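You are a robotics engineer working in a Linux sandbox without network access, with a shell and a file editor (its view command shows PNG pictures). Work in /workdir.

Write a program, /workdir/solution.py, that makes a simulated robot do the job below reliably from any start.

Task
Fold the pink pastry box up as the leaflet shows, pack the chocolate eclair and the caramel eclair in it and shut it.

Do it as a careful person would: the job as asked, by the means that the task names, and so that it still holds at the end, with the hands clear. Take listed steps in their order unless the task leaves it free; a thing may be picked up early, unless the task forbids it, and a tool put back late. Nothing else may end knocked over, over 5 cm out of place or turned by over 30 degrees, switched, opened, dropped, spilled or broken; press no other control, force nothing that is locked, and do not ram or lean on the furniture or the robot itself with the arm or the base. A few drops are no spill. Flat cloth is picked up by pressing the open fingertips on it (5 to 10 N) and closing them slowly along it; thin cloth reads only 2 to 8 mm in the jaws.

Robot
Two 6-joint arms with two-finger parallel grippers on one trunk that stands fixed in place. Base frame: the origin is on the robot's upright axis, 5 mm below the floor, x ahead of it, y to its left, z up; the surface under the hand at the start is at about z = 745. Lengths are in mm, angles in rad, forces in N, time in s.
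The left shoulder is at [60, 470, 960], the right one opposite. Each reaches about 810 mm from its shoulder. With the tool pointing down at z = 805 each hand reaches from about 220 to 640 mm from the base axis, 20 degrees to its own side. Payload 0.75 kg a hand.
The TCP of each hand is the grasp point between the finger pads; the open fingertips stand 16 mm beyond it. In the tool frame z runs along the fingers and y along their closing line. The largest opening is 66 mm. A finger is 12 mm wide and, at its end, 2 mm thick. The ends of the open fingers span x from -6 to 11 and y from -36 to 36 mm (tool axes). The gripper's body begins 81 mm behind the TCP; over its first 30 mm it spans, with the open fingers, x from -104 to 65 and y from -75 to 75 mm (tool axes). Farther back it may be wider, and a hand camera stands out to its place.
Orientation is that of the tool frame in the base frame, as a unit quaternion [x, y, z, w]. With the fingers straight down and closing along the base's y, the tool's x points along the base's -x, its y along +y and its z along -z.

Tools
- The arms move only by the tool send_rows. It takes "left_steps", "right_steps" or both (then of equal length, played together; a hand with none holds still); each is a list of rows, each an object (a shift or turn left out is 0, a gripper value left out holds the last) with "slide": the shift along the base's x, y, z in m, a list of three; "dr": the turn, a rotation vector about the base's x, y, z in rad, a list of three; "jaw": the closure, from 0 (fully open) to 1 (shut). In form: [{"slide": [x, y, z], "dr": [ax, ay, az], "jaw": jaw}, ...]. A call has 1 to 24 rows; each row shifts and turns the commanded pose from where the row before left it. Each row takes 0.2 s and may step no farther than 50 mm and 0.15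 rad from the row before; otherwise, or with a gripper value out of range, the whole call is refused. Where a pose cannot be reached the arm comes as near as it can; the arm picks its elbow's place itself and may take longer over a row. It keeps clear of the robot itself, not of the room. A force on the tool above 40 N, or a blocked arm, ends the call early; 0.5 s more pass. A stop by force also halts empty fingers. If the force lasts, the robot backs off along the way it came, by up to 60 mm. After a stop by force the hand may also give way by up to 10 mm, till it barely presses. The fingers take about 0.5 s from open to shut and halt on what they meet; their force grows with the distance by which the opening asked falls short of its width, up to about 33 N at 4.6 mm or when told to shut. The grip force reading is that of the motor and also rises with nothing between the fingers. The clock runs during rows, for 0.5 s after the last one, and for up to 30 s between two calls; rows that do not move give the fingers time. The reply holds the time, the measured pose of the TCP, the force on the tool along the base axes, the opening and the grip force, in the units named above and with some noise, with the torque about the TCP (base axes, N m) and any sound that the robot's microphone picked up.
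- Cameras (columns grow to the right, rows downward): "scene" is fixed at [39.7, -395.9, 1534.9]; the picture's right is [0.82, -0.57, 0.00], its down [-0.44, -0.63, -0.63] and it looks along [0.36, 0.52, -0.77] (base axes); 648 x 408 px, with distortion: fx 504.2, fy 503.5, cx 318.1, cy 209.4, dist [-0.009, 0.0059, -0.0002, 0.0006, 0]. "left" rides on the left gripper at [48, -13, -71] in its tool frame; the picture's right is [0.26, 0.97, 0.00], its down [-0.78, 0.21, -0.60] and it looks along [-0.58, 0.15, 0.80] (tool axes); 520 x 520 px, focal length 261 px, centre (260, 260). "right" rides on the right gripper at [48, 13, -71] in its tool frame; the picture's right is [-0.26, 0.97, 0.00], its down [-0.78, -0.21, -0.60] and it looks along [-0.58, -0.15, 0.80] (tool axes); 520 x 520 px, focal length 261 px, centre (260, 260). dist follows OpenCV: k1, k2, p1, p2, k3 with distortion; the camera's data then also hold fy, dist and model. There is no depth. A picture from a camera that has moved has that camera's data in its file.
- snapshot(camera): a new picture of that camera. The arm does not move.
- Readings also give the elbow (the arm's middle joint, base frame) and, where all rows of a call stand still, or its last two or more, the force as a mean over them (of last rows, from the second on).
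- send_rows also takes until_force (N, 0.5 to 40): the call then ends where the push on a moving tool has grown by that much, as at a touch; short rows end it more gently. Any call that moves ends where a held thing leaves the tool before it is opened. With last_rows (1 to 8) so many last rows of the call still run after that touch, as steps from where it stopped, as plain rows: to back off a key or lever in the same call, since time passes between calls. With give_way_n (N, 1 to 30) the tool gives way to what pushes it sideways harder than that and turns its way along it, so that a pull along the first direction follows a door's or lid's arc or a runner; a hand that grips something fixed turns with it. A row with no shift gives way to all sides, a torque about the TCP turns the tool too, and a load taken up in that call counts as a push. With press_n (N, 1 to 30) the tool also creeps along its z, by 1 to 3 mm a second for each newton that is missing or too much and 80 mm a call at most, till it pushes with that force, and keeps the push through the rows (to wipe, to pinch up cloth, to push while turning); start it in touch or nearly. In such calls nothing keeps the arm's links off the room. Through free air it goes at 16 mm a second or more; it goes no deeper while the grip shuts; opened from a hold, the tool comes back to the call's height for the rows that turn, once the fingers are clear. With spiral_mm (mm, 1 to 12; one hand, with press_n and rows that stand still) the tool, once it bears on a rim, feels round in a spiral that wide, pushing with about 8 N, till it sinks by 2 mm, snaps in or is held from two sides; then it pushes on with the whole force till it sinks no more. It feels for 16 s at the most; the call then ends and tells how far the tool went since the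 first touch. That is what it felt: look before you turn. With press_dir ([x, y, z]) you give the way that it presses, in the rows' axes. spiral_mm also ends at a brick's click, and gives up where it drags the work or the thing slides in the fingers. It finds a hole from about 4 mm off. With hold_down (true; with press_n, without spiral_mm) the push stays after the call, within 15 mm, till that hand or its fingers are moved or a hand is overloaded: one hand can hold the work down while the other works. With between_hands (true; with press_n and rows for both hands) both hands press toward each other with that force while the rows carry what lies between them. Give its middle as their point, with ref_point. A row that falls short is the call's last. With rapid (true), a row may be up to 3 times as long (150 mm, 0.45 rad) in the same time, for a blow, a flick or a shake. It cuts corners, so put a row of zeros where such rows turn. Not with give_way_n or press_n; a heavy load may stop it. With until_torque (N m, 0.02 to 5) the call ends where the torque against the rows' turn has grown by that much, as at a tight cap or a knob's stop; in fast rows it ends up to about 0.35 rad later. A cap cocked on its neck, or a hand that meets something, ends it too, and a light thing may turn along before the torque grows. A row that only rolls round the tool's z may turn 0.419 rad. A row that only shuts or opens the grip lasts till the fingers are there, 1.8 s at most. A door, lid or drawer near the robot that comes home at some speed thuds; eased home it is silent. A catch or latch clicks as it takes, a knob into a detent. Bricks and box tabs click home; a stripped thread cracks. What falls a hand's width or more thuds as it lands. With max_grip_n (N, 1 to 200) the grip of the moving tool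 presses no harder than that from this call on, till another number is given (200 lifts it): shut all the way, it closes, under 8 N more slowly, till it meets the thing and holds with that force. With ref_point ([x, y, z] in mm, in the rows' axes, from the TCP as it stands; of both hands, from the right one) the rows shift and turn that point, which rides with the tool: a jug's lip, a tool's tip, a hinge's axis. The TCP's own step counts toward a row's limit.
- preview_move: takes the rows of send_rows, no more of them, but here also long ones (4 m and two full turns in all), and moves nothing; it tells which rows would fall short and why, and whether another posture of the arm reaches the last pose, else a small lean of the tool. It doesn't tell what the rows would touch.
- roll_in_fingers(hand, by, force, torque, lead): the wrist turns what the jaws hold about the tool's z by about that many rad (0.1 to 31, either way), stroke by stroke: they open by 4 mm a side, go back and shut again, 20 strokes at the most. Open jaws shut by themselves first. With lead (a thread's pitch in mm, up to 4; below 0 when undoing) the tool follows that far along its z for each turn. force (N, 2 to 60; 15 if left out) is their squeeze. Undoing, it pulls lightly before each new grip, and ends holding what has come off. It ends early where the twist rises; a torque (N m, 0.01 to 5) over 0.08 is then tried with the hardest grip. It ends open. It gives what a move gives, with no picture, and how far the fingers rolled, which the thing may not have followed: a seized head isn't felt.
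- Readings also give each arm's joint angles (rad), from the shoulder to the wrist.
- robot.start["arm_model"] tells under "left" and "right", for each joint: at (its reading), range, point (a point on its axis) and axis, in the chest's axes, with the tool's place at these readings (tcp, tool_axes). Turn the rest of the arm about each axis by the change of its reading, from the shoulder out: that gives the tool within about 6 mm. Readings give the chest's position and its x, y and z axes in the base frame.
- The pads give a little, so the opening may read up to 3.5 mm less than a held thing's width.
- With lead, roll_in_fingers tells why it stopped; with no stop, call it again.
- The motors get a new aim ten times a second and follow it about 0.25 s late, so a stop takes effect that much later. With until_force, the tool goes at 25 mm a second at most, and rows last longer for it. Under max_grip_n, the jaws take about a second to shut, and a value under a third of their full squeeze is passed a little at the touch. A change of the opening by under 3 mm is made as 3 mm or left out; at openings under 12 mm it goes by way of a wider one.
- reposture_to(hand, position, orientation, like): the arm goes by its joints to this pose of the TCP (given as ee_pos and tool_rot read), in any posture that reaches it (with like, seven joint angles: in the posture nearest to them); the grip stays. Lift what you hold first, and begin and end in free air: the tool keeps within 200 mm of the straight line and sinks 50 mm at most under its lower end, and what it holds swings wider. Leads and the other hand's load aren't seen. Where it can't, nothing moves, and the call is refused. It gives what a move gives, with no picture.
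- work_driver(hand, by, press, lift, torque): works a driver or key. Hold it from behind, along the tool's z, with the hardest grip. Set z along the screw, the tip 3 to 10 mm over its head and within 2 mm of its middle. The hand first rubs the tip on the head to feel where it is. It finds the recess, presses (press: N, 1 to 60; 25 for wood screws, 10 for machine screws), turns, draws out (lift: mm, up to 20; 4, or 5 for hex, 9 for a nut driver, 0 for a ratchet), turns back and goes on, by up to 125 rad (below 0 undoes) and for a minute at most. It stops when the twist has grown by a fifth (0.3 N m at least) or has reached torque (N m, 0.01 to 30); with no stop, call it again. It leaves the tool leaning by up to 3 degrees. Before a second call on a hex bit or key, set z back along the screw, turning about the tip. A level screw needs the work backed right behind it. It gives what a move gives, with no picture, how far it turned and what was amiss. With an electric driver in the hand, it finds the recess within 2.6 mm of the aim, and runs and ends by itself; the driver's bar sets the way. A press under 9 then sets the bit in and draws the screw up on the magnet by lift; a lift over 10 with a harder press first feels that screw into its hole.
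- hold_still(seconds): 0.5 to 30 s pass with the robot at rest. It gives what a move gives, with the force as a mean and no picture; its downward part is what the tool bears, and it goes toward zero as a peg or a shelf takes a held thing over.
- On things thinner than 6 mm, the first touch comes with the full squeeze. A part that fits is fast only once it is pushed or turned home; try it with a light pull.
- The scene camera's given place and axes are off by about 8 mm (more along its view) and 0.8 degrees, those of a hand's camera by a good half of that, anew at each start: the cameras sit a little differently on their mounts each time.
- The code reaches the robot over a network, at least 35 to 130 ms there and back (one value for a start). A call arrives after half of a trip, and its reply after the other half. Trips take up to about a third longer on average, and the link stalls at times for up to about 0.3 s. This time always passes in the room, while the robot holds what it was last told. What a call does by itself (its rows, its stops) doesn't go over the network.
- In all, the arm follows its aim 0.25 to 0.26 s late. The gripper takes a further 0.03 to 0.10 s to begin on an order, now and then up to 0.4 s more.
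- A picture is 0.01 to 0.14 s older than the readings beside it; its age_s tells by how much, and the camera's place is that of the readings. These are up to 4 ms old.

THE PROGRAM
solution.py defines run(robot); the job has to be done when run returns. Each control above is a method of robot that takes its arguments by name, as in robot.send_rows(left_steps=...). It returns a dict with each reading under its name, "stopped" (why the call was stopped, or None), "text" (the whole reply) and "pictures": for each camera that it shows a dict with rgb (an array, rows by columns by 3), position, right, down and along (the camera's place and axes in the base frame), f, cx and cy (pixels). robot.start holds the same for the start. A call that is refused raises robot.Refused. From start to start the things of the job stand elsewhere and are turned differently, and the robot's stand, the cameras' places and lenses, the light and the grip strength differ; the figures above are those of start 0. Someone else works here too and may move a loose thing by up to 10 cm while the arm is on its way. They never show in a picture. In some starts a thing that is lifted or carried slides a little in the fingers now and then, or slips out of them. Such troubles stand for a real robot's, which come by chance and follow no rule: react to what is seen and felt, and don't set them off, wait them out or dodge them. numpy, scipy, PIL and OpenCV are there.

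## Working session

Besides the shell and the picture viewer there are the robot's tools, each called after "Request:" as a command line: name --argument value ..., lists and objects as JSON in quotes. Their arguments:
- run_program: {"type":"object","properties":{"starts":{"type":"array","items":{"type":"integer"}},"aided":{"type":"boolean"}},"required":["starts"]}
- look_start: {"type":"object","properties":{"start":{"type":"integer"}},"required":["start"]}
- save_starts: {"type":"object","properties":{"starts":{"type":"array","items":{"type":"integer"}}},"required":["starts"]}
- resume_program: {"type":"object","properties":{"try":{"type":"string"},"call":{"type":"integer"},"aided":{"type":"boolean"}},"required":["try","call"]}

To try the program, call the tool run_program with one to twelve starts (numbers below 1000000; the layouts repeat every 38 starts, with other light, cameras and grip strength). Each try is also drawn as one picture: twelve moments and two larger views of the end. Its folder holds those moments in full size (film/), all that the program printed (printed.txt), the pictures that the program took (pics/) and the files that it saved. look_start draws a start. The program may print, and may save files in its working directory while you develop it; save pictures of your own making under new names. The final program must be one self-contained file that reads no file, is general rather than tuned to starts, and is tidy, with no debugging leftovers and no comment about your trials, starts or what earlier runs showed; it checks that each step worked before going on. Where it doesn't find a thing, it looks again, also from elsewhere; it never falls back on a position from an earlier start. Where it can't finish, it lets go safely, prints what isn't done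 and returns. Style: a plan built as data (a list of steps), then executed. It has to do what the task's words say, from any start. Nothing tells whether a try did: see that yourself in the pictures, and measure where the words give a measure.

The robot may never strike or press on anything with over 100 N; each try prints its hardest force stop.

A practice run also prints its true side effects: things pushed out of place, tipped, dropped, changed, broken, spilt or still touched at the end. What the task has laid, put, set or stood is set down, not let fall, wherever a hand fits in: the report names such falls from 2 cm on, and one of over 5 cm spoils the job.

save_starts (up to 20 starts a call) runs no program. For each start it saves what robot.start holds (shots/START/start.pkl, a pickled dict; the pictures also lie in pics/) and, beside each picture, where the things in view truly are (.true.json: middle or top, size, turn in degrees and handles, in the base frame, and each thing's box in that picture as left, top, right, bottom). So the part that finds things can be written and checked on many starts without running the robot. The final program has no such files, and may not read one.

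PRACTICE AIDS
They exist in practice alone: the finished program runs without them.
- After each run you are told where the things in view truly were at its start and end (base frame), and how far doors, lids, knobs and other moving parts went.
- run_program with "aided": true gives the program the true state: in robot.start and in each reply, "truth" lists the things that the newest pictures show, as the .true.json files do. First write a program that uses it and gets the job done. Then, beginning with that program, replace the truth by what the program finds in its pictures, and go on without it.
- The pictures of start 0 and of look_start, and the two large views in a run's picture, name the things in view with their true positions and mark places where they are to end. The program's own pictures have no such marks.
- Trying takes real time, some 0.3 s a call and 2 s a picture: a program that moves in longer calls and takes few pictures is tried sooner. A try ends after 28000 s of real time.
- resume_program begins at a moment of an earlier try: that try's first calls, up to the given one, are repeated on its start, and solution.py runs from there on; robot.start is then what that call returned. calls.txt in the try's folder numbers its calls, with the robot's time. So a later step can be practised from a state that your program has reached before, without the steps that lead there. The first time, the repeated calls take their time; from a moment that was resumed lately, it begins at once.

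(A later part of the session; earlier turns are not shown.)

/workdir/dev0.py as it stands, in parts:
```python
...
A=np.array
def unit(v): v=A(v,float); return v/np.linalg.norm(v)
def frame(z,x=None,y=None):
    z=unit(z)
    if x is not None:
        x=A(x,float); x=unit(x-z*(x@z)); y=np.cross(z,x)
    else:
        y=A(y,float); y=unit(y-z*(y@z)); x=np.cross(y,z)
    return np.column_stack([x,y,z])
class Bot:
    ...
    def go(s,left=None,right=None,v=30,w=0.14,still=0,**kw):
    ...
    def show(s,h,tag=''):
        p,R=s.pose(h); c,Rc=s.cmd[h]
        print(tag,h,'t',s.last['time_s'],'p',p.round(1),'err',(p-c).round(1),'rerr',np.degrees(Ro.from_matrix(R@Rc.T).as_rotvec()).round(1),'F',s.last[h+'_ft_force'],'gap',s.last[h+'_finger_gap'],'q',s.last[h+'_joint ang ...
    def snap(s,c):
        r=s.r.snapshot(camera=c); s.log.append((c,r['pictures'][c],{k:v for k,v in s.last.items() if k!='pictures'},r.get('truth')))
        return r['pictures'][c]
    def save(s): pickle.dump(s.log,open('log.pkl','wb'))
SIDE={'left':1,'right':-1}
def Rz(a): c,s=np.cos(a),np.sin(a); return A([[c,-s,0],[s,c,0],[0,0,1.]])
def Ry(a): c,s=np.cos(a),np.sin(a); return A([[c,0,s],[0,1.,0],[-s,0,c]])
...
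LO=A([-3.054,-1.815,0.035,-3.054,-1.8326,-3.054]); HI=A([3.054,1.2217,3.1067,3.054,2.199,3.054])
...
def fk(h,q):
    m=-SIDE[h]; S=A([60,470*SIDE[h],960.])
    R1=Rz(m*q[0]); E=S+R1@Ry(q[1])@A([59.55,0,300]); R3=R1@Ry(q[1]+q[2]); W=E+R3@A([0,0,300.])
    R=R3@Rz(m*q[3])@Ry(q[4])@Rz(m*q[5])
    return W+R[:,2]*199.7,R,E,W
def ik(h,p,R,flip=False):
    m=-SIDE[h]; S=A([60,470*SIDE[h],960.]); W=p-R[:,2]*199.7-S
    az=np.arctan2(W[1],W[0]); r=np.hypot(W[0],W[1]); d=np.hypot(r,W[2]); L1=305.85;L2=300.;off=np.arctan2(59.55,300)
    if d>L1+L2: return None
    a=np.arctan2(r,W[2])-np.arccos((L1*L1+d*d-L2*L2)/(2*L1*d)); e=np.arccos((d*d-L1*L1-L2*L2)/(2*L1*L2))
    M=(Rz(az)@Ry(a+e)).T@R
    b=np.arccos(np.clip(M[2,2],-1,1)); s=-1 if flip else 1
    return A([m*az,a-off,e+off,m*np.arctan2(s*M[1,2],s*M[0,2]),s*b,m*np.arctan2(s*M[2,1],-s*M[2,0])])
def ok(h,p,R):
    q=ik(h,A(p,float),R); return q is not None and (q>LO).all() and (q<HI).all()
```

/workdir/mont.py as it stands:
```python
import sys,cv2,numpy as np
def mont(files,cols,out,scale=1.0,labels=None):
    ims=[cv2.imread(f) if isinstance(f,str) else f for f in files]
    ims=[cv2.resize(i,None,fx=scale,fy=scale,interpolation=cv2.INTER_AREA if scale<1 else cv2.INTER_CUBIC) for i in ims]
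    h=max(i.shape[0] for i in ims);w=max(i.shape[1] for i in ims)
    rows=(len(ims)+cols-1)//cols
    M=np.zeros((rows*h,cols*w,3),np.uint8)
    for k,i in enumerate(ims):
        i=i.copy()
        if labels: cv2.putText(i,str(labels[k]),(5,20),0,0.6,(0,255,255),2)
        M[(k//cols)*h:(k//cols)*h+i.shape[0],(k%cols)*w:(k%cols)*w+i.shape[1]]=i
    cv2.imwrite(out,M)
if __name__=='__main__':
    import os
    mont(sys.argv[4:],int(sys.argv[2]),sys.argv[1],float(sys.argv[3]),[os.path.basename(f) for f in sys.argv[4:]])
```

View /workdir/v/a.png

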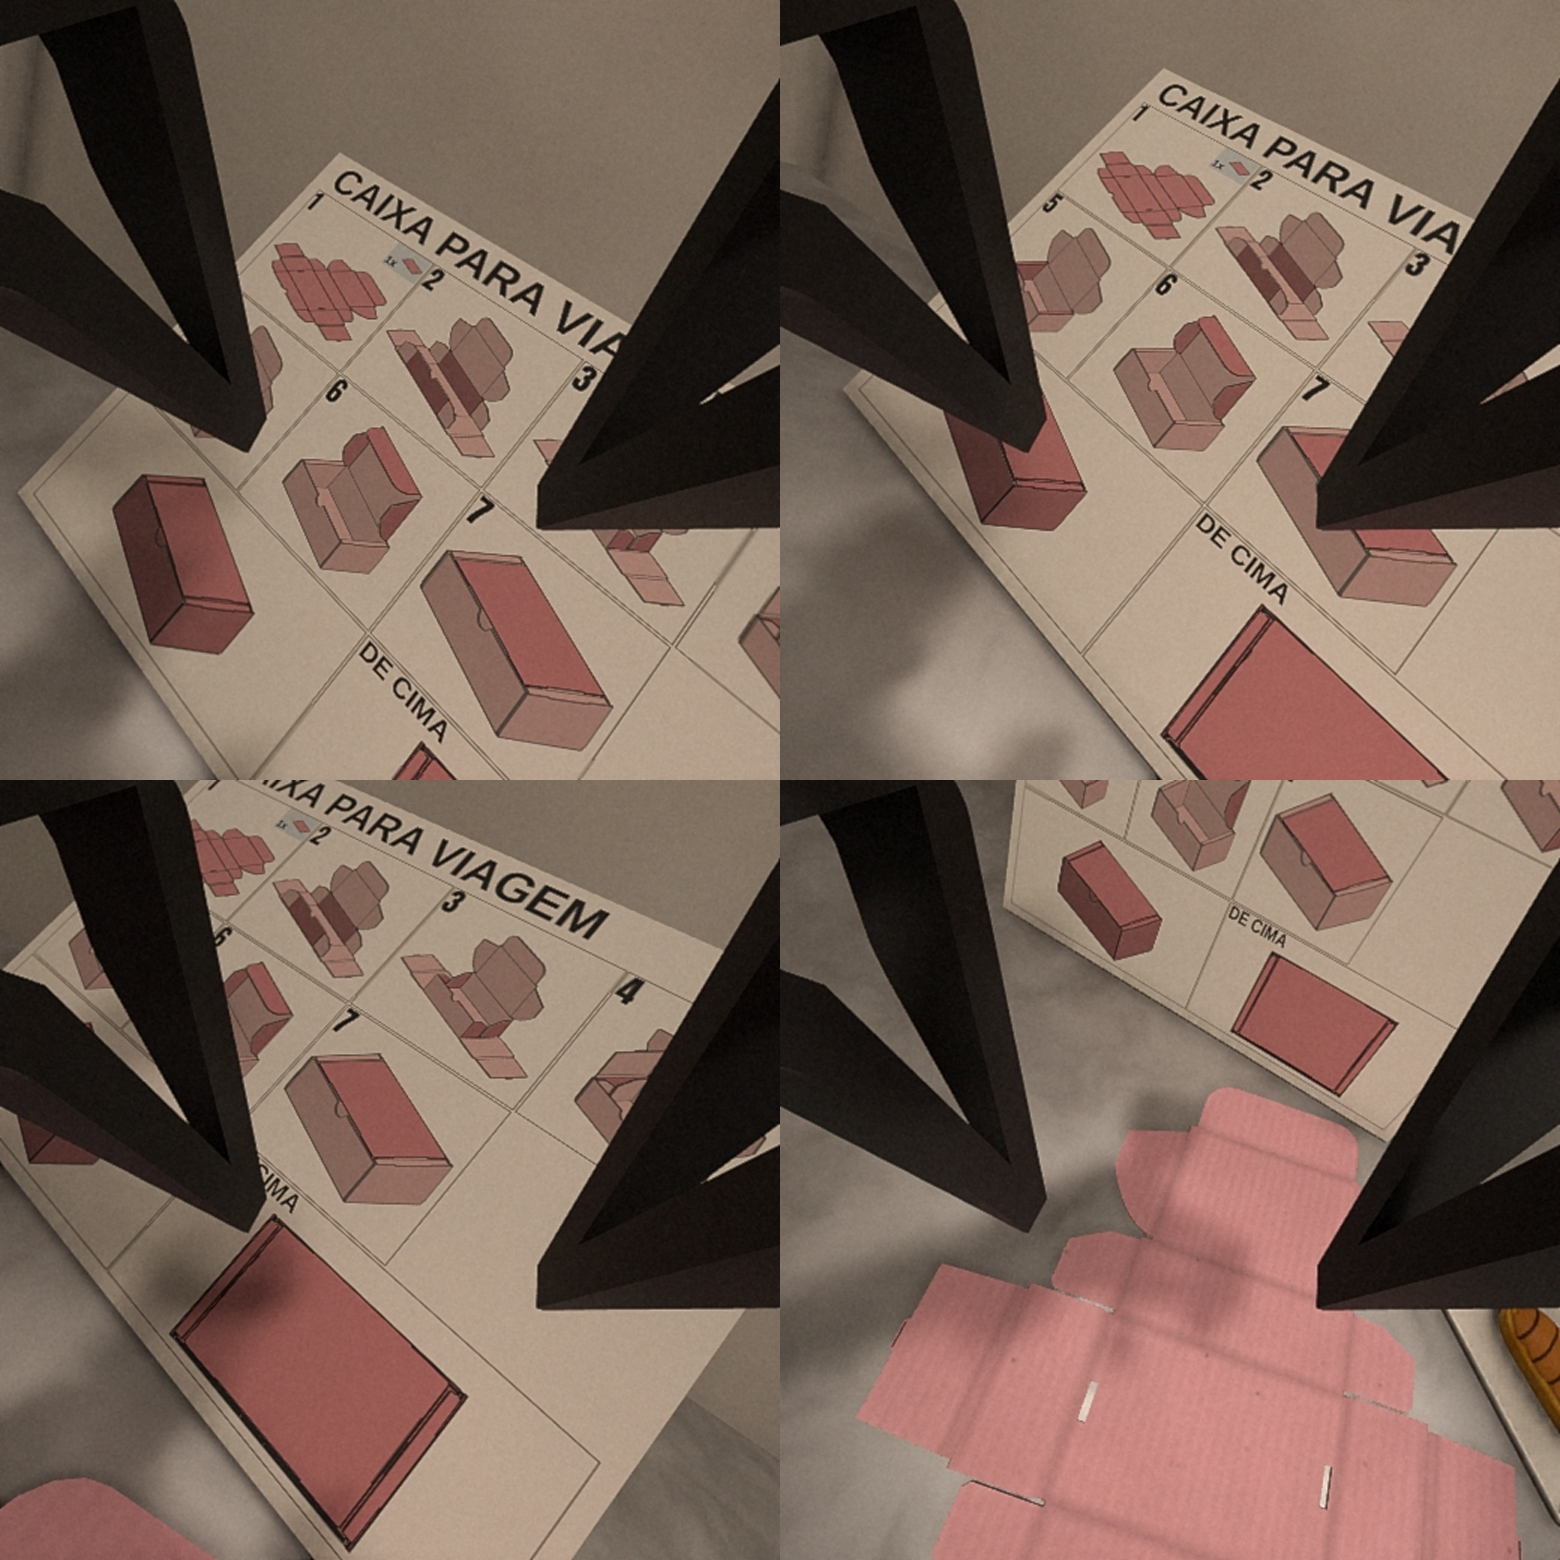

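View /workdir/v/b.png

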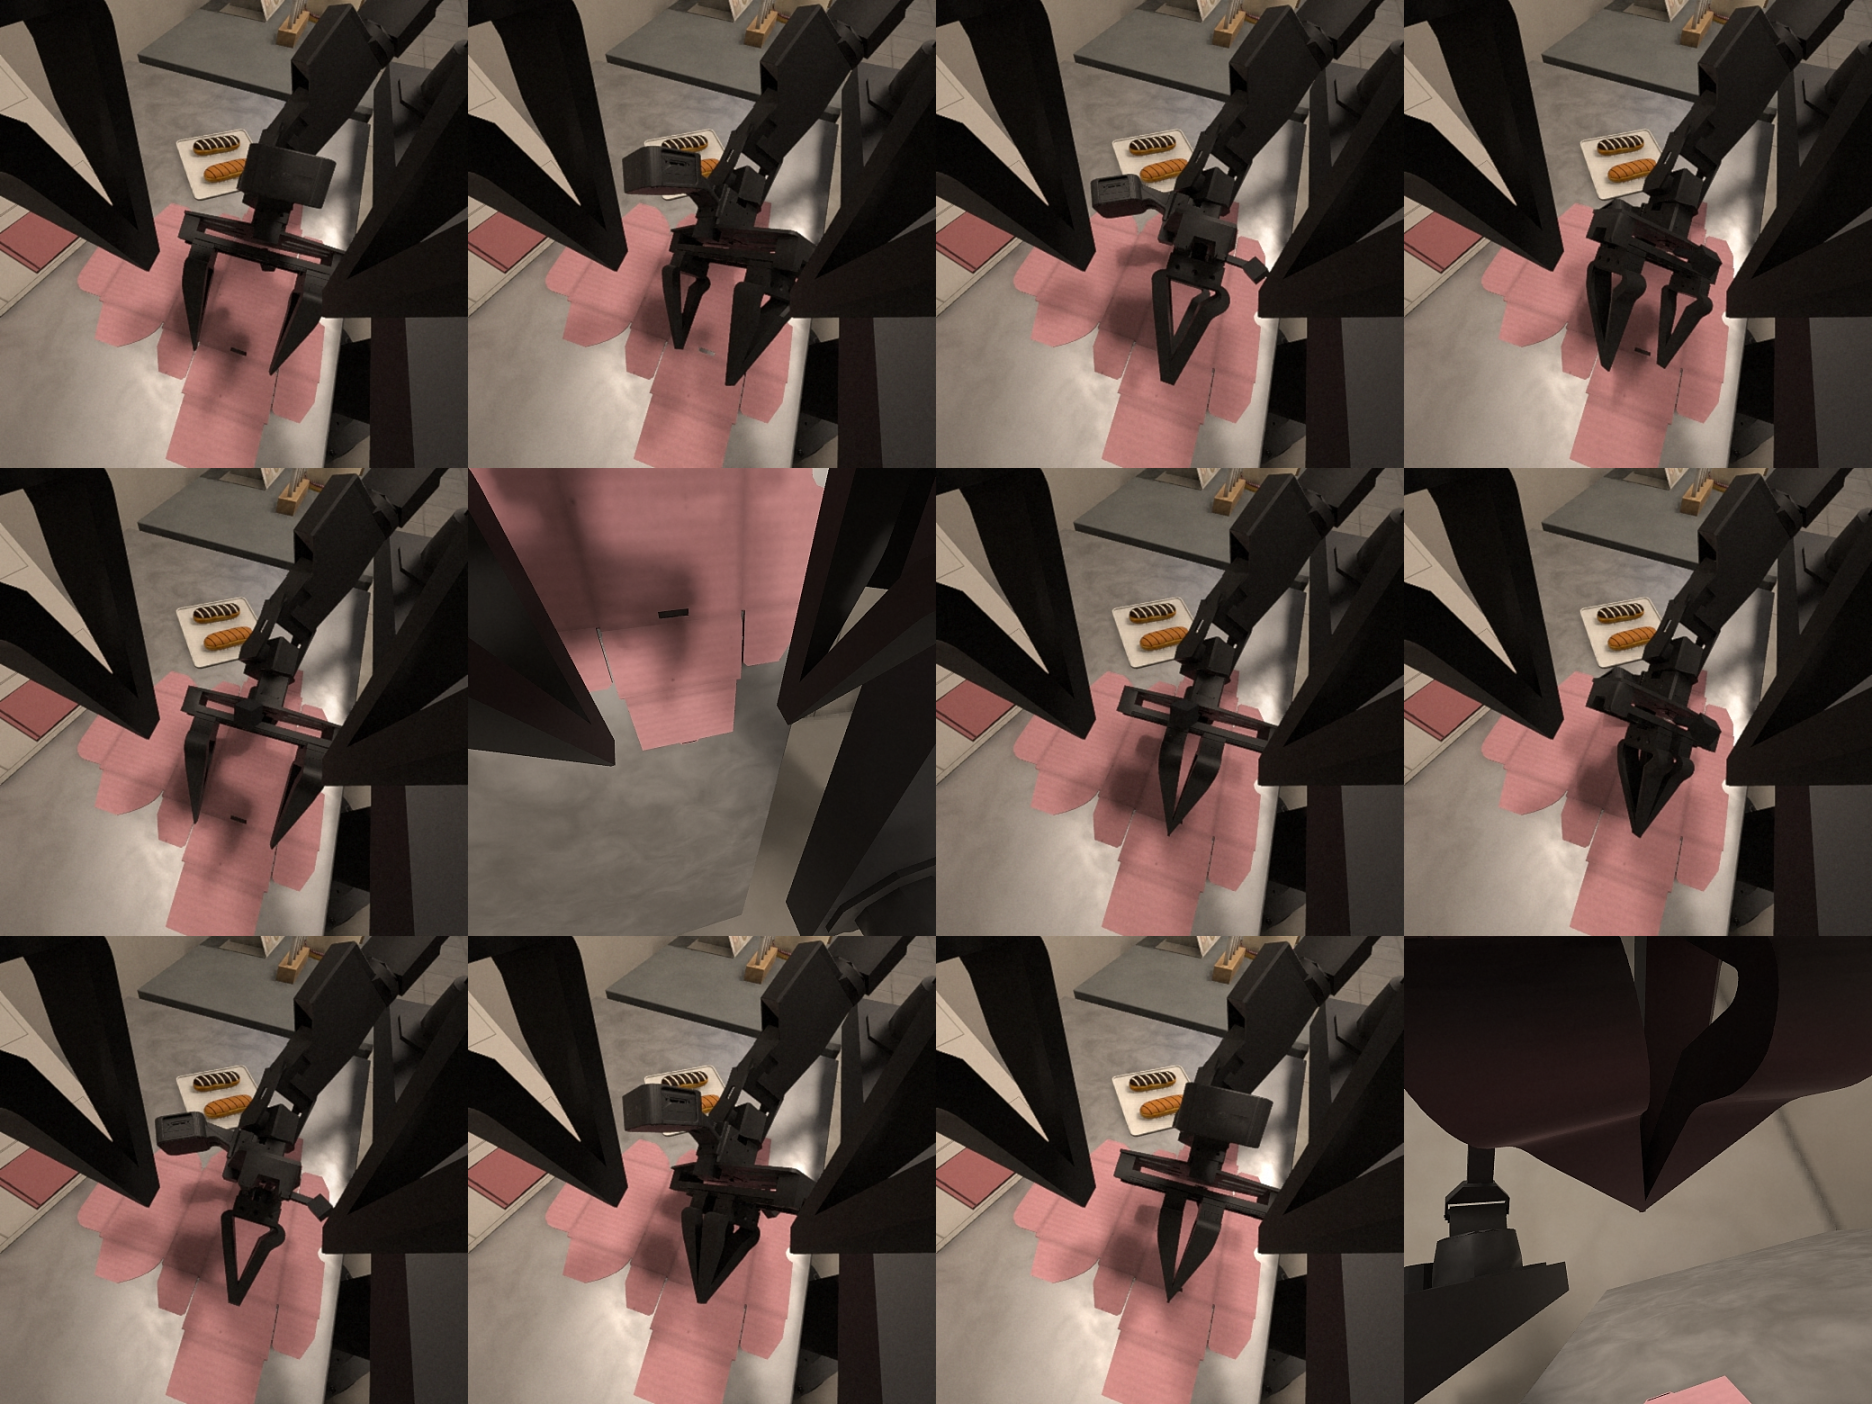

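```bash
cd /workdir; cat > rect.py <<'E'
from dev0 import *
from mont import mont
def camRt(p): return np.column_stack([p['right'],p['down'],p['along']]),A(p['position'],float)
def proj(p,P,Rt=None):
    R,t=Rt or camRt(p); Q=(P-t)@R
    return np.stack([p['cx']+p['f']*Q[...,0]/Q[...,2],p['cy']+p.get('fy',p['f'])*Q[...,1]/Q[...,2]],-1)
def rect(p,c,yaw,xr=(-220,220),yr=(-130,280),s=2,Rt=None):
    X,Y=np.meshgrid(np.arange(xr[0],xr[1],1/s),np.arange(yr[1],yr[0],-1/s))
    P=np.stack([X,Y,0*X],-1)@Rz(yaw).T+c
    U=proj(p,P,Rt).astype(np.float32)
    return cv2.remap(p['rgb'][...,::-1],U[...,0],U[...,1],cv2.INTER_CUBIC)
if __name__=='__main__':
    L=pickle.load(open('runs/005_start4/log.pkl','rb'))
    I=[]
    for c,p,r,t in L[3:9]:
        im=rect(p,A([326.7,-13.8,735]),np.radians(-89.3),s=1.4)
        for a,b in [((-83,-51.5),(83,51.5)),((-198,-45),(198,45)),((-125,-106.5),(125,106.5)),((-72,106.5),(72,254))]:
            f=lambda q:(int((q[0]+220)*1.4),int((280-q[1])*1.4))
            cv2.rectangle(im,f(a),f(b),(0,255,0),1)
        I.append(im)
    mont(I,3,'v/a.png')
E
python3 rect.py
```

```text
(no output)
```

View /workdir/v/a.png

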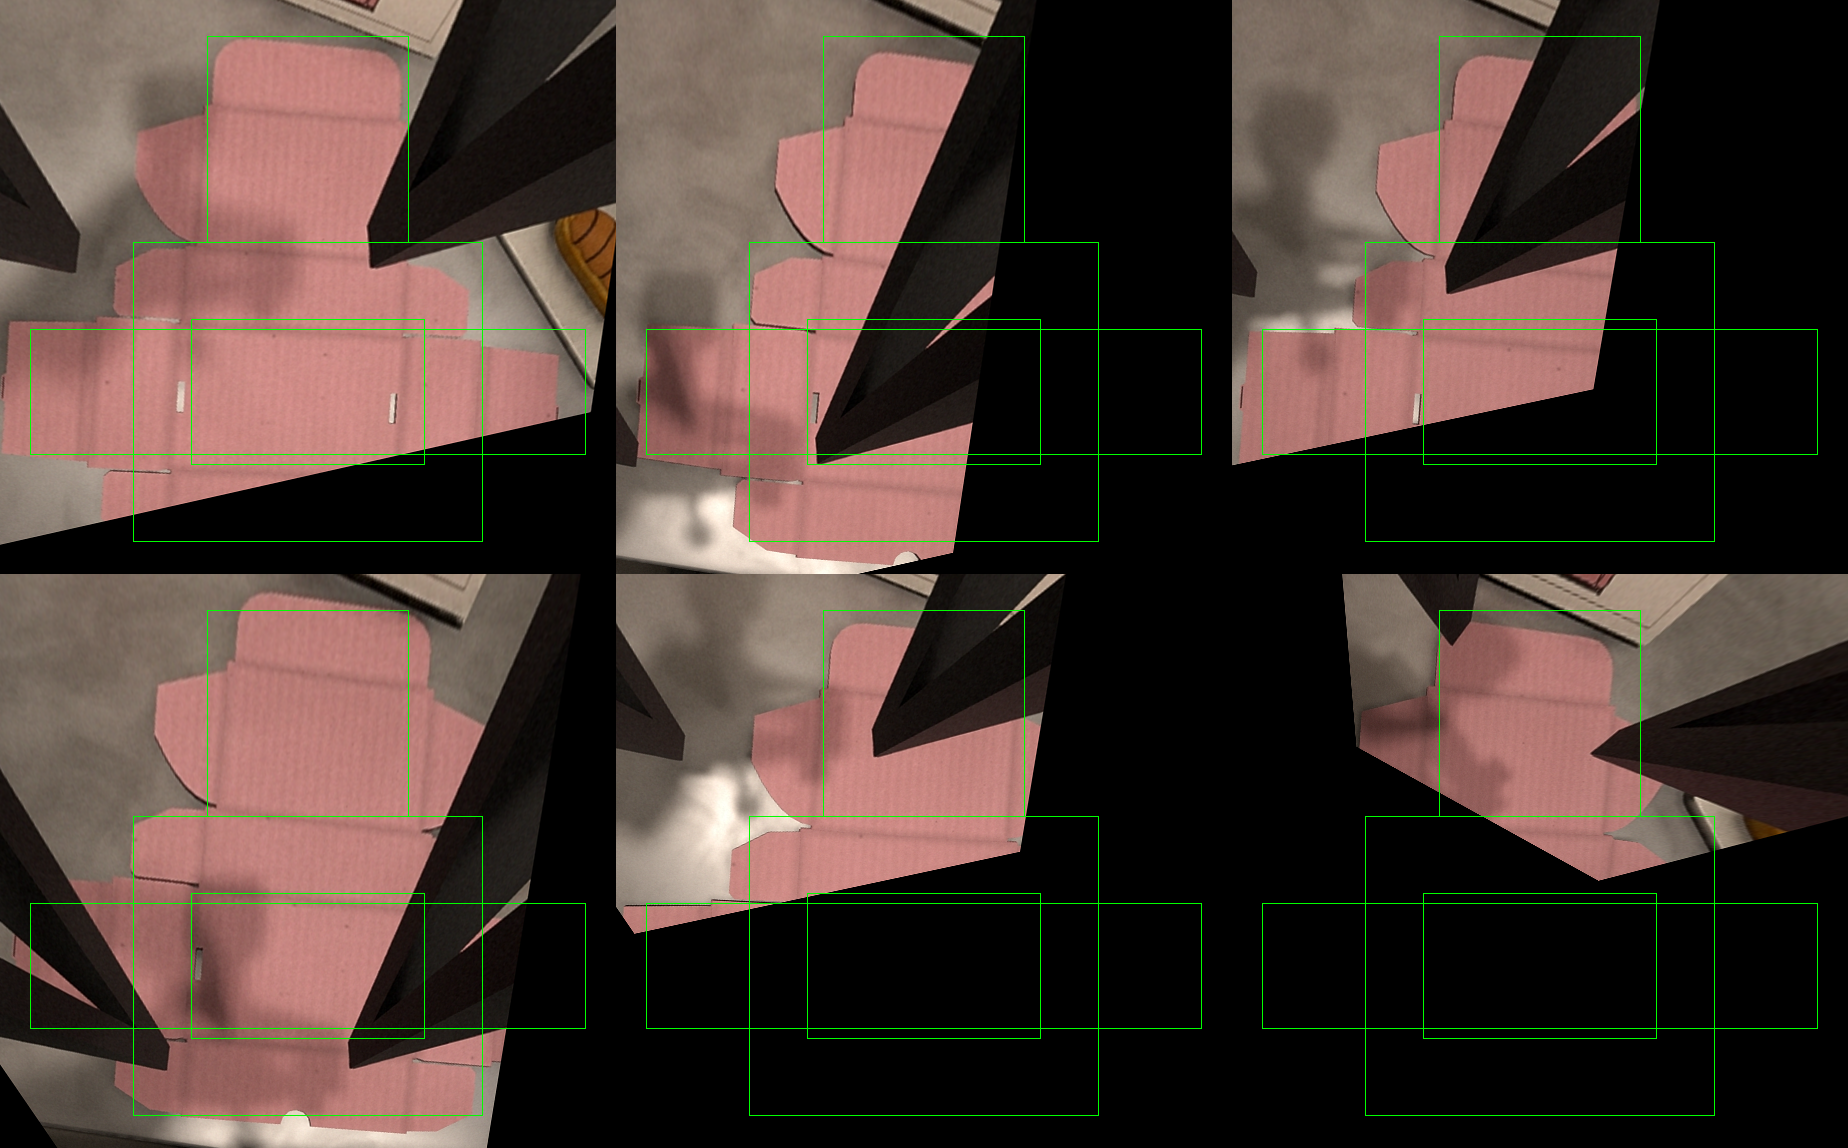

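```bash
cd /workdir; cat >> dev0.py <<'E'
def jrows(h,c,q1,jaw=None):
    q0=ik(h,*c); n=1
    while True:
        P=[fk(h,q0+(q1-q0)*t)[:2] for t in np.linspace(0,1,n+1)]
        rows=[dict(slide=list((b[0]-a[0])/1000),dr=list(Ro.from_matrix(b[1]@a[1].T).as_rotvec())) for a,b in zip(P,P[1:])]
        if all(np.linalg.norm(r['slide'])<0.03 and np.linalg.norm(r['dr'])<0.14 for r in rows): break
        n+=1
    if jaw is not None: rows[0]['jaw']=jaw
    return rows,P
def jgo(b,h,q1,jaw=None,still=2):
    rows,P=jrows(h,b.cmd[h],q1,jaw); rows+=[{}]*still
    for i in range(0,len(rows),24):
        b.last=b.r.send_rows(**{h+'_steps':rows[i:i+24]})
        if b.last['stopped']: print('STOP',b.last['stopped'])
    b.cmd[h]=P[-1]; b.last['cmd']=dict(b.cmd)
E
cat > solution.py <<'E'
import sys; sys.path.insert(0,'/workdir')
from dev0 import *
def run(robot):
    sys.stdout=open('out.txt','w',buffering=1)
    b=Bot(robot); rng=np.random.default_rng(1)
    B=[t for t in robot.start['truth'] if t['name']=='pink pastry box'][0]; c=A(B['centre'])
    park=A([0.1,-0.3,1.7,0,1.6,0.1])
    jgo(b,'right',park)
    for h in ('left','right'):
        s=SIDE[h]; n=0
        while n<45:
            z=Rz(rng.uniform(-1.3,1.3)-s*1.05)@Ry(np.pi-rng.uniform(-0.2,0.9))@A([0,0,1.])
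            R=frame(z,x=[-1,0,0])@Rz(rng.uniform(-3,3))
            al=R@unit(A([-0.578,0.152*s,0.802])-0.35*A([-0.775,0.206*s,-0.598]))
            if al[2]>-0.55: continue
            cam=c+A([rng.uniform(-40,80),rng.uniform(-60,60)+40*s,0])-al*rng.uniform(190,330)
            p=cam-R@A([49.3,-12*s,-71])
            if p[2]<c[2]+60 or not ok(h,p,R) or not 230<p[0]<480: continue
            q=ik(h,p,R)
            if q[4]<0.4 or (q<LO+0.08).any() or (q>HI-0.08).any() or fk(h,q)[3][0]<200 or fk(h,q)[3][0]>520: continue
            if min(P[0][2] for P in jrows(h,b.cmd[h],q)[1])<c[2]+50: continue
            jgo(b,h,q); b.show(h); b.snap(h); n+=1
        jgo(b,h,ik(h,c+A([0,0,45]),frame([0,-0.2*s,-1],x=[0,s,0])))
        for j in (0,0.2,0.4,0.6,0.7,0.8,0.9,1,0):
            b.go(**{h:(None,None,j)},still=3); b.show(h); b.snap(h)
        jgo(b,h,park)
    b.snap('scene')
    b.save()
E
```

```text
(no output)
```

Request:
run_program --starts '[4,7,36]' --aided true

```text
start 4: the program ran to its end; ended at 438 s after 240 calls; force stops 0; side effects: none; picture: runs/006_start4/film.png
truly, at the start (base frame, mm): pink pastry box middle [327.0, -14.0, 733.0], turned -89.0 degrees; chocolate eclair middle [484.0, -293.0, 748.0], turned -145.0 degrees; pink pastry box inside top [331.0, -14.0, 735.0], turned -89.0 degrees; caramel eclair middle [437.0, -232.0, 748.0], turned -141.0 degrees; white eclair tray middle [460.0, -262.0, 736.0], turned 127.0 degrees; pink pastry box front wall middle [248.0, -15.0, 733.0], turned to 0.0 degrees (shut 90.0, open 0.0); pink pastry box left front ear middle [248.0, 88.0, 733.0], turned to -0.0 degrees (shut 90.0, open 0.0); pink pastry box left outer wall middle [325.0, 97.0, 733.0], turned to -0.0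 degrees (shut 90.0, open 0.0); pink pastry box right inner wall middle [329.0, -185.0, 733.0], turned to -0.0 degrees (shut 90.0, open 0.0); pink pastry box back wall middle [406.0, -13.0, 733.0], turned to -0.0 degrees (shut 90.0, open 0.0); pink pastry box left wall top middle [325.0, 128.0, 733.0], turned to -0.0 degrees (shut 90.0, open 0.0); pink pastry box right front ear middle [250.0, -117.0, 733.0], turned to -0.0 degrees (shut 90.0, open 0.0); pink pastry box right wall top middle [328.0, -155.0, 733.0], turned to -0.0 degrees (shut 90.0, open 0.0); pink pastry box right outer wall middle [328.0, -125.0, 733.0], turned to -0.0 degrees (shut 90.0, open 0.0); pink pastry box left back ear middle [403.0, 90.0, 733.0], turned to 0.0 degrees (shut 90.0, open 0.0); pink pastry box left inner wall middle [325.0, 158.0, 733.0], turned to -0.0 degrees (shut 90.0, open 0.0)
truly, at the end (base frame, mm): pink pastry box middle [327.0, -14.0, 733.0], turned -89.0 degrees; chocolate eclair middle [484.0, -293.0, 748.0], turned -145.0 degrees; pink pastry box inside top [331.0, -14.0, 735.0], turned -89.0 degrees; caramel eclair middle [437.0, -232.0, 748.0], turned -141.0 degrees; white eclair tray middle [460.0, -262.0, 736.0], turned 127.0 degrees
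truly, parts that move: pink pastry box front wall turns from 90 (shut) to 0 (open) degrees: 0 at the start, 0 to 0 on the way, 0 at the end; pink pastry box left front ear turns from 90 (shut) to 0 (open) degrees: -0 at the start, -0 to -0 on the way, -0 at the end; pink pastry box left outer wall turns from 90 (shut) to 0 (open) degrees: -0 at the start, -0 to -0 on the way, -0 at the end; pink pastry box right inner wall turns from 90 (shut) to 0 (open) degrees: -0 at the start, -0 to -0 on the way, -0 at the end; pink pastry box back wall turns from 90 (shut) to 0 (open) degrees: -0 at the start, -0 to -0 on the way, -0 at the end; pink pastry box left wall top turns from 90 (shut) to 0 (open) degrees: -0 at the start, -0 to -0 on the way, -0 at the end; pink pastry box right front ear turns from 90 (shut) to 0 (open) degrees: -0 at the start, -0 to -0 on the way, -0 at the end; pink pastry box right wall top turns from 90 (shut) to 0 (open) degrees: -0 at the start, -0 to -0 on the way, -0 at the end

start 7: the program ran to its end; ended at 438 s after 241 calls; force stops 0; side effects: none; picture: runs/006_start7/film.png
truly, at the start (base frame, mm): pink pastry box middle [315.0, -3.0, 733.0], turned -94.0 degrees; chocolate eclair middle [449.0, -349.0, 749.0], turned 171.0 degrees; pink pastry box inside top [319.0, -3.0, 735.0], turned -94.0 degrees; caramel eclair middle [458.0, -273.0, 749.0], turned 175.0 degrees; white eclair tray middle [454.0, -311.0, 736.0], turned 83.0 degrees; pink pastry box right inner wall middle [303.0, -174.0, 733.0], turned to -0.0 degrees (shut 90.0, open 0.0); pink pastry box right wall top middle [305.0, -145.0, 733.0], turned to -0.0 degrees (shut 90.0, open 0.0); pink pastry box right back ear middle [385.0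, -111.0, 733.0], turned to 0.0 degrees (shut 90.0, open 0.0); pink pastry box front wall middle [237.0, 3.0, 733.0], turned to 0.0 degrees (shut 90.0, open 0.0); pink pastry box right outer wall middle [307.0, -114.0, 733.0], turned to -0.0 degrees (shut 90.0, open 0.0); pink pastry box left outer wall middle [324.0, 108.0, 733.0], turned to -0.0 degrees (shut 90.0, open 0.0); pink pastry box right lid wing middle [465.0, -106.0, 733.0], turned to 0.0 degrees (shut 90.0, open 0.0); pink pastry box left front ear middle [246.0, 105.0, 733.0], turned to -0.0 degrees (shut 90.0, open 0.0); pink pastry box back wall middle [394.0, -9.0, 733.0], turned to -0.0 degrees (shut 90.0, open 0.0); pink pastry box right front ear middle [231.0, -99.0, 733.0], turned to -0.0 degrees (shut 90.0, open 0.0); pink pastry box left wall top middle [326.0, 138.0, 733.0], turned to -0.0 degrees (shut 90.0, open 0.0)
truly, at the end (base frame, mm): pink pastry box middle [315.0, -3.0, 733.0], turned -94.0 degrees; chocolate eclair middle [449.0, -349.0, 749.0], turned 171.0 degrees; pink pastry box inside top [319.0, -3.0, 735.0], turned -94.0 degrees; caramel eclair middle [458.0, -273.0, 749.0], turned 175.0 degrees; white eclair tray middle [454.0, -311.0, 736.0], turned 83.0 degrees
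truly, parts that move: pink pastry box right inner wall turns from 90 (shut) to 0 (open) degrees: -0 at the start, -0 to -0 on the way, -0 at the end; pink pastry box right wall top turns from 90 (shut) to 0 (open) degrees: -0 at the start, -0 to -0 on the way, -0 at the end; pink pastry box right back ear turns from 90 (shut) to 0 (open) degrees: 0 at the start, 0 to 0 on the way, 0 at the end; pink pastry box front wall turns from 90 (shut) to 0 (open) degrees: 0 at the start, 0 to 0 on the way, 0 at the end; pink pastry box right outer wall turns from 90 (shut) to 0 (open) degrees: -0 at the start, -0 to -0 on the way, -0 at the end; pink pastry box left outer wall turns from 90 (shut) to 0 (open) degrees: -0 at the start, -0 to -0 on the way, -0 at the end; pink pastry box right lid wing turns from 90 (shut) to 0 (open) degrees: 0 at the start, 0 to 0 on the way, 0 at the end; pink pastry box left front ear turns from 90 (shut) to 0 (open) degrees: -0 at the start, -0 to -0 on the way, -0 at the end

start 36: the program ran to its end; ended at 443 s after 242 calls; force stops 0; side effects: none; picture: runs/006_start36/film.png
truly, at the start (base frame, mm): pink pastry box middle [356.0, 6.0, 735.0], turned -98.0 degrees; chocolate eclair middle [464.0, -342.0, 750.0], turned 168.0 degrees; pink pastry box inside top [360.0, 6.0, 736.0], turned -98.0 degrees; caramel eclair middle [477.0, -267.0, 750.0], turned 172.0 degrees; pink pastry box front wall middle [278.0, 16.0, 735.0], turned to 0.0 degrees (shut 90.0, open 0.0); pink pastry box back wall middle [435.0, -4.0, 735.0], turned to -0.0 degrees (shut 90.0, open 0.0); pink pastry box left outer wall middle [371.0, 116.0, 735.0], turned to -0.0 degrees (shut 90.0, open 0.0); pink pastry box left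 front ear middle [293.0, 118.0, 735.0], turned to -0.0 degrees (shut 90.0, open 0.0); pink pastry box left back ear middle [447.0, 97.0, 735.0], turned to 0.0 degrees (shut 90.0, open 0.0); pink pastry box right outer wall middle [341.0, -104.0, 735.0], turned to -0.0 degrees (shut 90.0, open 0.0); pink pastry box left wall top middle [375.0, 147.0, 735.0], turned to -0.0 degrees (shut 90.0, open 0.0); pink pastry box right front ear middle [266.0, -85.0, 735.0], turned to -0.0 degrees (shut 90.0, open 0.0); pink pastry box right back ear middle [420.0, -106.0, 735.0], turned to 0.0 degrees (shut 90.0, open 0.0); pink pastry box right wall top middle [337.0, -135.0, 735.0], turned to -0.0 degrees (shut 90.0, open 0.0); pink pastry box left inner wall middle [379.0, 176.0, 735.0], turned to -0.0 degrees (shut 90.0, open 0.0); pink pastry box lid middle [511.0, -15.0, 735.0], turned to -0.0 degrees (shut 90.0, open 0.0)
truly, at the end (base frame, mm): pink pastry box middle [356.0, 6.0, 735.0], turned -98.0 degrees; chocolate eclair middle [464.0, -342.0, 750.0], turned 168.0 degrees; pink pastry box inside top [360.0, 6.0, 736.0], turned -98.0 degrees; caramel eclair middle [477.0, -267.0, 750.0], turned 172.0 degrees; white eclair tray middle [471.0, -304.0, 737.0], turned 80.0 degrees
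truly, parts that move: pink pastry box front wall turns from 90 (shut) to 0 (open) degrees: 0 at the start, 0 to 0 on the way, 0 at the end; pink pastry box back wall turns from 90 (shut) to 0 (open) degrees: -0 at the start, -0 to -0 on the way, -0 at the end; pink pastry box left outer wall turns from 90 (shut) to 0 (open) degrees: -0 at the start, -0 to -0 on the way, -0 at the end; pink pastry box left front ear turns from 90 (shut) to 0 (open) degrees: -0 at the start, -0 to -0 on the way, -0 at the end; pink pastry box left back ear turns from 90 (shut) to 0 (open) degrees: 0 at the start, 0 to 0 on the way, 0 at the end; pink pastry box right outer wall turns from 90 (shut) to 0 (open) degrees: -0 at the start, -0 to -0 on the way, -0 at the end; pink pastry box left wall top turns from 90 (shut) to 0 (open) degrees: -0 at the start, -0 to -0 on the way, -0 at the end; pink pastry box right front ear turns from 90 (shut) to 0 (open) degrees: -0 at the start, -0 to -0 on the way, -0 at the end
```

```bash
cd /workdir; ls runs; grep STOP runs/00[678]*/out.txt | head; ls -la --time-style=full-iso runs/00[678]*/{log.pkl,solution.py}
```

```text
003_start0
004_start0
005_start4
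006_start36
006_start4
006_start7
-rw-r--r-- 1 agent agent 89378294 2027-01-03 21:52:26.254257284 +0000 runs/006_start36/log.pkl
-rw-r--r-- 1 agent agent     1385 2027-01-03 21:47:36.901427695 +0000 runs/006_start36/solution.py
-rw-r--r-- 1 agent agent 89377977 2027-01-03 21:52:25.450257254 +0000 runs/006_start4/log.pkl
-rw-r--r-- 1 agent agent     1385 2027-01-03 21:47:37.003865739 +0000 runs/006_start4/solution.py
-rw-r--r-- 1 agent agent 89378391 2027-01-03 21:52:23.894257197 +0000 runs/006_start7/log.pkl
-rw-r--r-- 1 agent agent     1385 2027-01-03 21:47:37.095564983 +0000 runs/006_start7/solution.py
```

```bash
cd /workdir; df -h . | tail -1; python3 - <<'E'
from mont import *
import pickle
L=pickle.load(open('runs/006_start4/log.pkl','rb'))
I=[np.ascontiguousarray((255*(p['rgb'][...,::-1]/255.)**0.6).astype(np.uint8)) for c,p,*_ in L]
g=[r['left_finger_gap'] for c,p,r,t in L]
print(g[45:54])
K=[45,47,48,50,51,52]
mont([I[k] for k in K],3,'v/a.png',1,[g[k] for k in K])
E
```

```text
/dev/vda        252G  2.0G   80G   3% /
[66.0, 53.1, 39.9, 26.1, 20.1, 12.9, 6.0, 0.0, 65.7]
```

View /workdir/v/a.png

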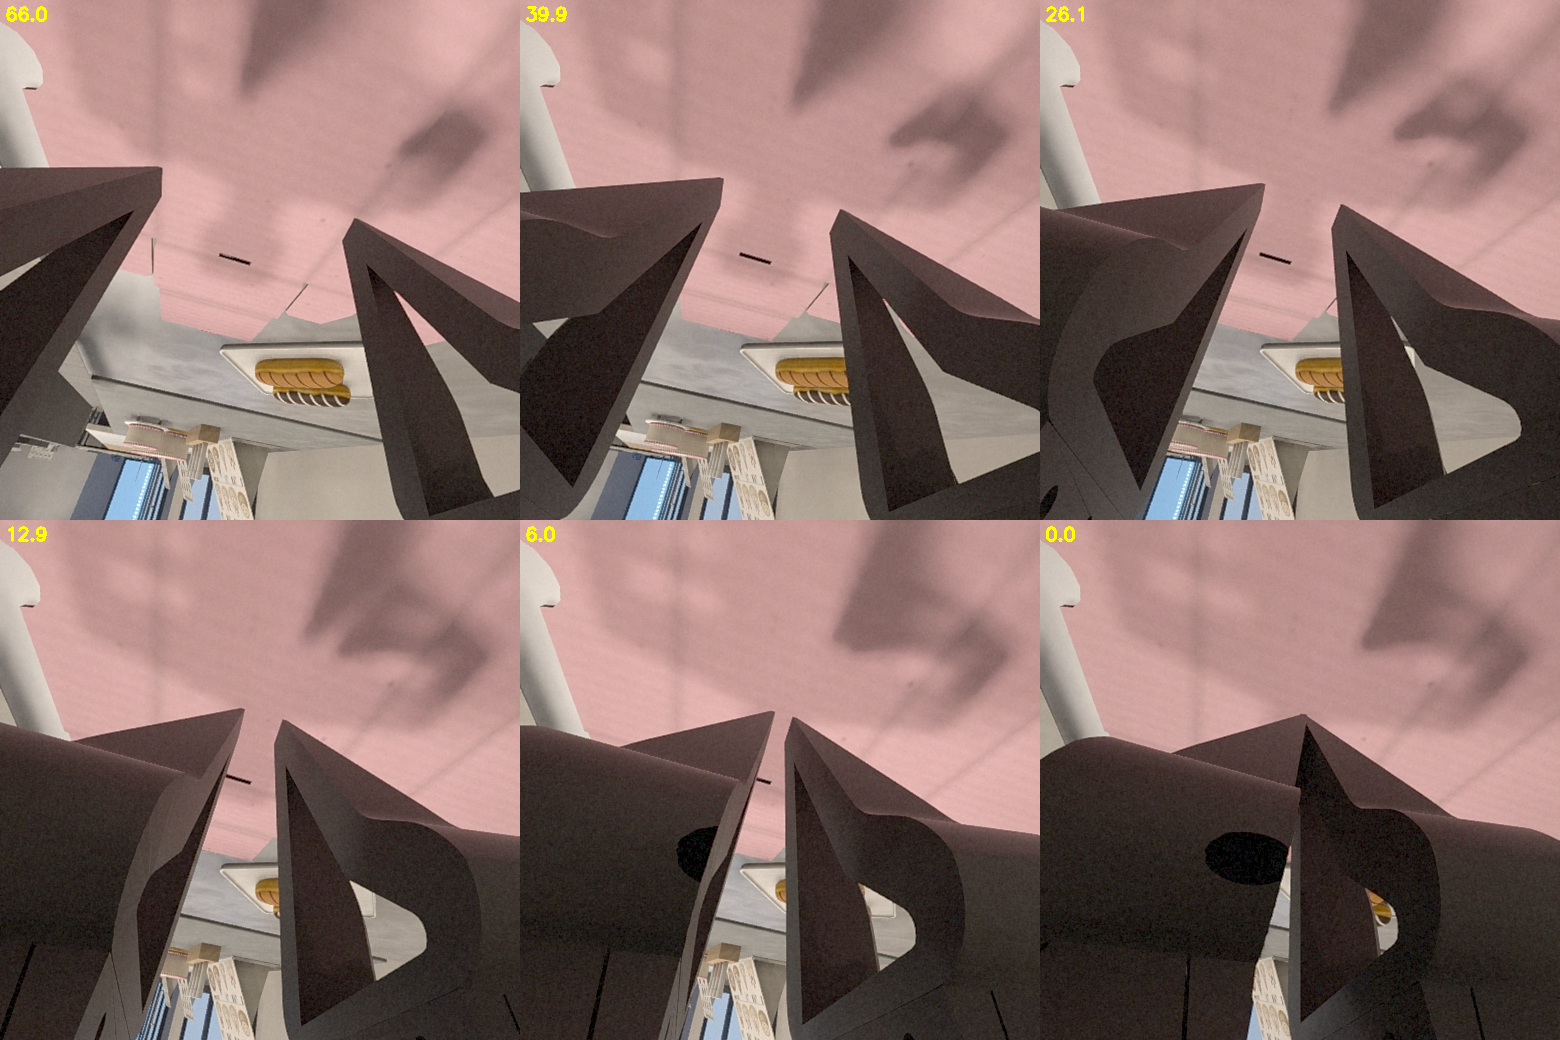

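```bash
cd /workdir; cat > fing.py <<'E'
from dev0 import *
from scipy.optimize import least_squares
from scipy.ndimage import map_coordinates
from mont import mont
def mount(h):
    s=SIDE[h]; R=A([[0.256*s,0.967,0],[-0.7755,0.2055*s,-0.597],[-0.577,0.1525*s,0.802]]).T
    u,_,v=np.linalg.svd(R); return u@v,A([49.3,-12*s,-71.2])
def pj(h,c,P):
    R,t=mount(h); R=Ro.from_rotvec(c[3:]).as_matrix()@R; Q=(P-t-c[:3])@R; return 260+261*Q[...,:2]/Q[...,2:]
def edges(m,g,sg):
    x1,x2,z1,z2,e,t,ax,ay,bx,by=m
    S=A([1,sg,1.]); T1=A([x1,g/2+e,z1])*S; T1o=A([x1,g/2+e+t,z1])*S; T2=A([x2,g/2+e,z2])*S
    return [(T1o,T1o+A([ax,ay,-1])*S*42),(T2,T1),(T2+A([bx,by,-1])*S*55,T2)]
def samples(m,g):
    P=[];D=[];
    for sg in(-1,1):
        for k,((a,b),n) in enumerate(zip(edges(m,g,sg),(14,6,14))):
            if g<20 and k>0: continue
            t=np.linspace(.2,.8,n) if k==1 else np.linspace(0.05,0.95,n)
            P.append(a+(b-a)*t[:,None]); D.append(np.tile(unit(b-a)*sg,(n,1)))
    return np.vstack(P),np.vstack(D)
def normals(h,c,P,D):
    u=pj(h,c,P); d=pj(h,c,P+D*.1)-u; d/=np.linalg.norm(d,axis=1)[:,None]; return u,np.stack([d[:,1],-d[:,0]],1)
def lum(p): return cv2.GaussianBlur(p['rgb'].astype(np.float32).mean(2),(0,0),0.7)
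def search(G,u,n,r):
    s=np.arange(-r,r+.01,.25); X=u[:,None]+n[:,None]*s[:,None]; V=map_coordinates(G,[X[...,1]-.5,X[...,0]-.5],order=1,mode='nearest')
    d=V[:,6:]-V[:,:-6]; k=d.argmax(1); i=np.arange(len(u))
    good=(d[i,k]>10)&(k>0)&(k<d.shape[1]-1)&(u>3).all(1)&(u<517).all(1)
    return u+n*s[k+3][:,None],good
if __name__=='__main__':
    obs=[(66,-1,(162,169),(161,195),(0,168),(0,470)),(66,1,(354,219),(343,241),(520,303),(395,490)),(39.9,-1,(203,179),(201,206),(0,192),(68,485)),(39.9,1,(318,210),(310,234),(465,305),(343,490)),(12.9,1,(283,200),(275,225),(450,306),(286,490))]
    def dl(a,b,p): d=unit(b-a); return d[0]*(p[1]-a[1])-d[1]*(p[0]-a[0])
    def f(x):
        m,c=x[:10],np.r_[x[10:],0,0,0]; r=[]
        for g,sg,t1,t2,a,b in obs:
            E=[pj('left',c,A(e)) for e in edges(m,g,sg)]
            r+=[*(E[1][1]-t1),*(E[1][0]-t2),dl(*E[0],a),dl(*E[2],b)]
        return np.r_[r,m[2]-16,m[3]-16,m[0]+m[1]-4,m[5]-1.5]
    s=least_squares(f,[7,-3,16,16,0,1.5,.3,.3,-.2,0,0,0,0]); print(s.x.round(2),np.abs(s.fun).max()); m=s.x[:10]
    views=[];C=[]
    for st in range(38):
        r=pickle.load(open(f'shots/{st}/start.pkl','rb'))
        L=pickle.load(open(f'runs/006_start{st}/log.pkl','rb')) if st in(4,7,36) else None
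        for h in SIDE:
            G=lum(r['pictures'][h]); Gl=cv2.GaussianBlur(np.log(G+15),(0,0),2); P,D=samples(m,66); best=(-9,)
            _,n=normals(h,np.zeros(6),P,D)
            O=np.stack(np.meshgrid(*[np.arange(-12,12.1,1.5)]*3),-1).reshape(-1,3)
            U=pj(h,np.zeros(6),P[None]-O[:,None]); g=lambda X:map_coordinates(Gl,[X[...,1],X[...,0]],order=0,mode='nearest')
            sc=np.clip(g(U+4*n)-g(U-4*n),-1,.7).mean(1); C.append(np.r_[O[sc.argmax()],0,0,0]); views.append((h,len(C)-1,66,G))
            if L: 
                for c_,p,rr,t in (L[45:53] if h=='left' else L[99:107]): views.append((h,len(C)-1,rr[h+'_finger_gap'],lum(p)))
    C=A(C)
    for rad in(8,5,3,3):
        M=[]
        for h,i,g,G in views:
            u,n=normals(h,C[i],*samples(m,g)); M.append((*search(G,u,n,rad),n))
        def f(x):
            m,C=x[:10],x[10:].reshape(-1,6)
            return np.concatenate([(((pj(h,C[i],samples(m,g)[0])-q)*n).sum(1))[gd] for (h,i,g,G),(q,gd,n) in zip(views,M)]+[(C/A([4,4,4,.007,.007,.007])).ravel()*.5])
        from scipy.sparse import lil_matrix
        x0=np.r_[m,C.ravel()]; N=len(f(x0)); S=lil_matrix((N,len(x0))); k=0
        for (h,i,g,G),(q,gd,n) in zip(views,M): S[k:k+gd.sum(),:10]=1; S[k:k+gd.sum(),10+6*i:16+6*i]=1; k+=gd.sum()
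        for j in range(C.size): S[k+j,10+j]=1
        from scipy.optimize._numdiff import approx_derivative
        for it in range(4):
            r=f(x0); J=approx_derivative(f,x0,sparsity=S,method='2-point').toarray(); w=1/(1+(r/1.)**2); w[k:]=1
            x0=x0-np.linalg.solve(J.T@(J*w[:,None]),J.T@(w*r))
        m,C=x0[:10],x0[10:].reshape(-1,6); print(m.round(3),np.median(np.abs(r[:k])),C.std(0).round(4),C[::2].mean(0).round(3))
    print(np.abs(C).max(0))
    pickle.dump((m,C),open('fing.pkl','wb'))
E
time python3 fing.py
```

```text
[ 6.62 -2.62 16.27 15.73 -0.06  3.27  0.07  0.75 -0.42  0.12 -9.87  2.17
  5.4 ] 10.085687195895432
[10.667  0.42  14.981 14.981 -0.058  0.751  0.227  0.376 -0.36   0.1  ] 0.11621913422619527 [3.6311e+00 3.2196e+00 5.1125e+00 5.1000e-03 4.9000e-03 6.2000e-03] [ 0.777 -1.272 -0.671 -0.004 -0.    -0.002]
[10.322  0.441 15.046 15.074 -0.059  1.644  0.207  0.425 -0.357  0.098] 0.10801171680529377 [3.6128e+00 3.1544e+00 5.0785e+00 4.9000e-03 4.6000e-03 5.0000e-03] [ 0.768 -1.208 -0.666 -0.003 -0.    -0.002]
[10.245  0.473 14.953 15.026 -0.086  1.974  0.203  0.434 -0.36   0.099] 0.08509573755967811 [3.6201e+00 3.1206e+00 5.0754e+00 5.0000e-03 4.4000e-03 4.7000e-03] [ 0.762 -1.162 -0.671 -0.003  0.    -0.002]
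[10.215  0.459 14.97  15.02  -0.085  2.03   0.202  0.438 -0.36   0.1  ] 0.05423735941750844 [3.6342e+00 3.1070e+00 5.0718e+00 4.9000e-03 4.4000e-03 4.6000e-03] [ 7.670e-01 -1.137e+00 -6.680e-01 -3.000e-03 -0.000e+00 -1.000e-03]
[8.87277075e+00 8.36627470e+00 1.06803116e+01 9.84711183e-03
 1.02226720e-02 1.02050938e-02]
real	0m8.752s
user	0m10.530s
sys	0m0.376s
```

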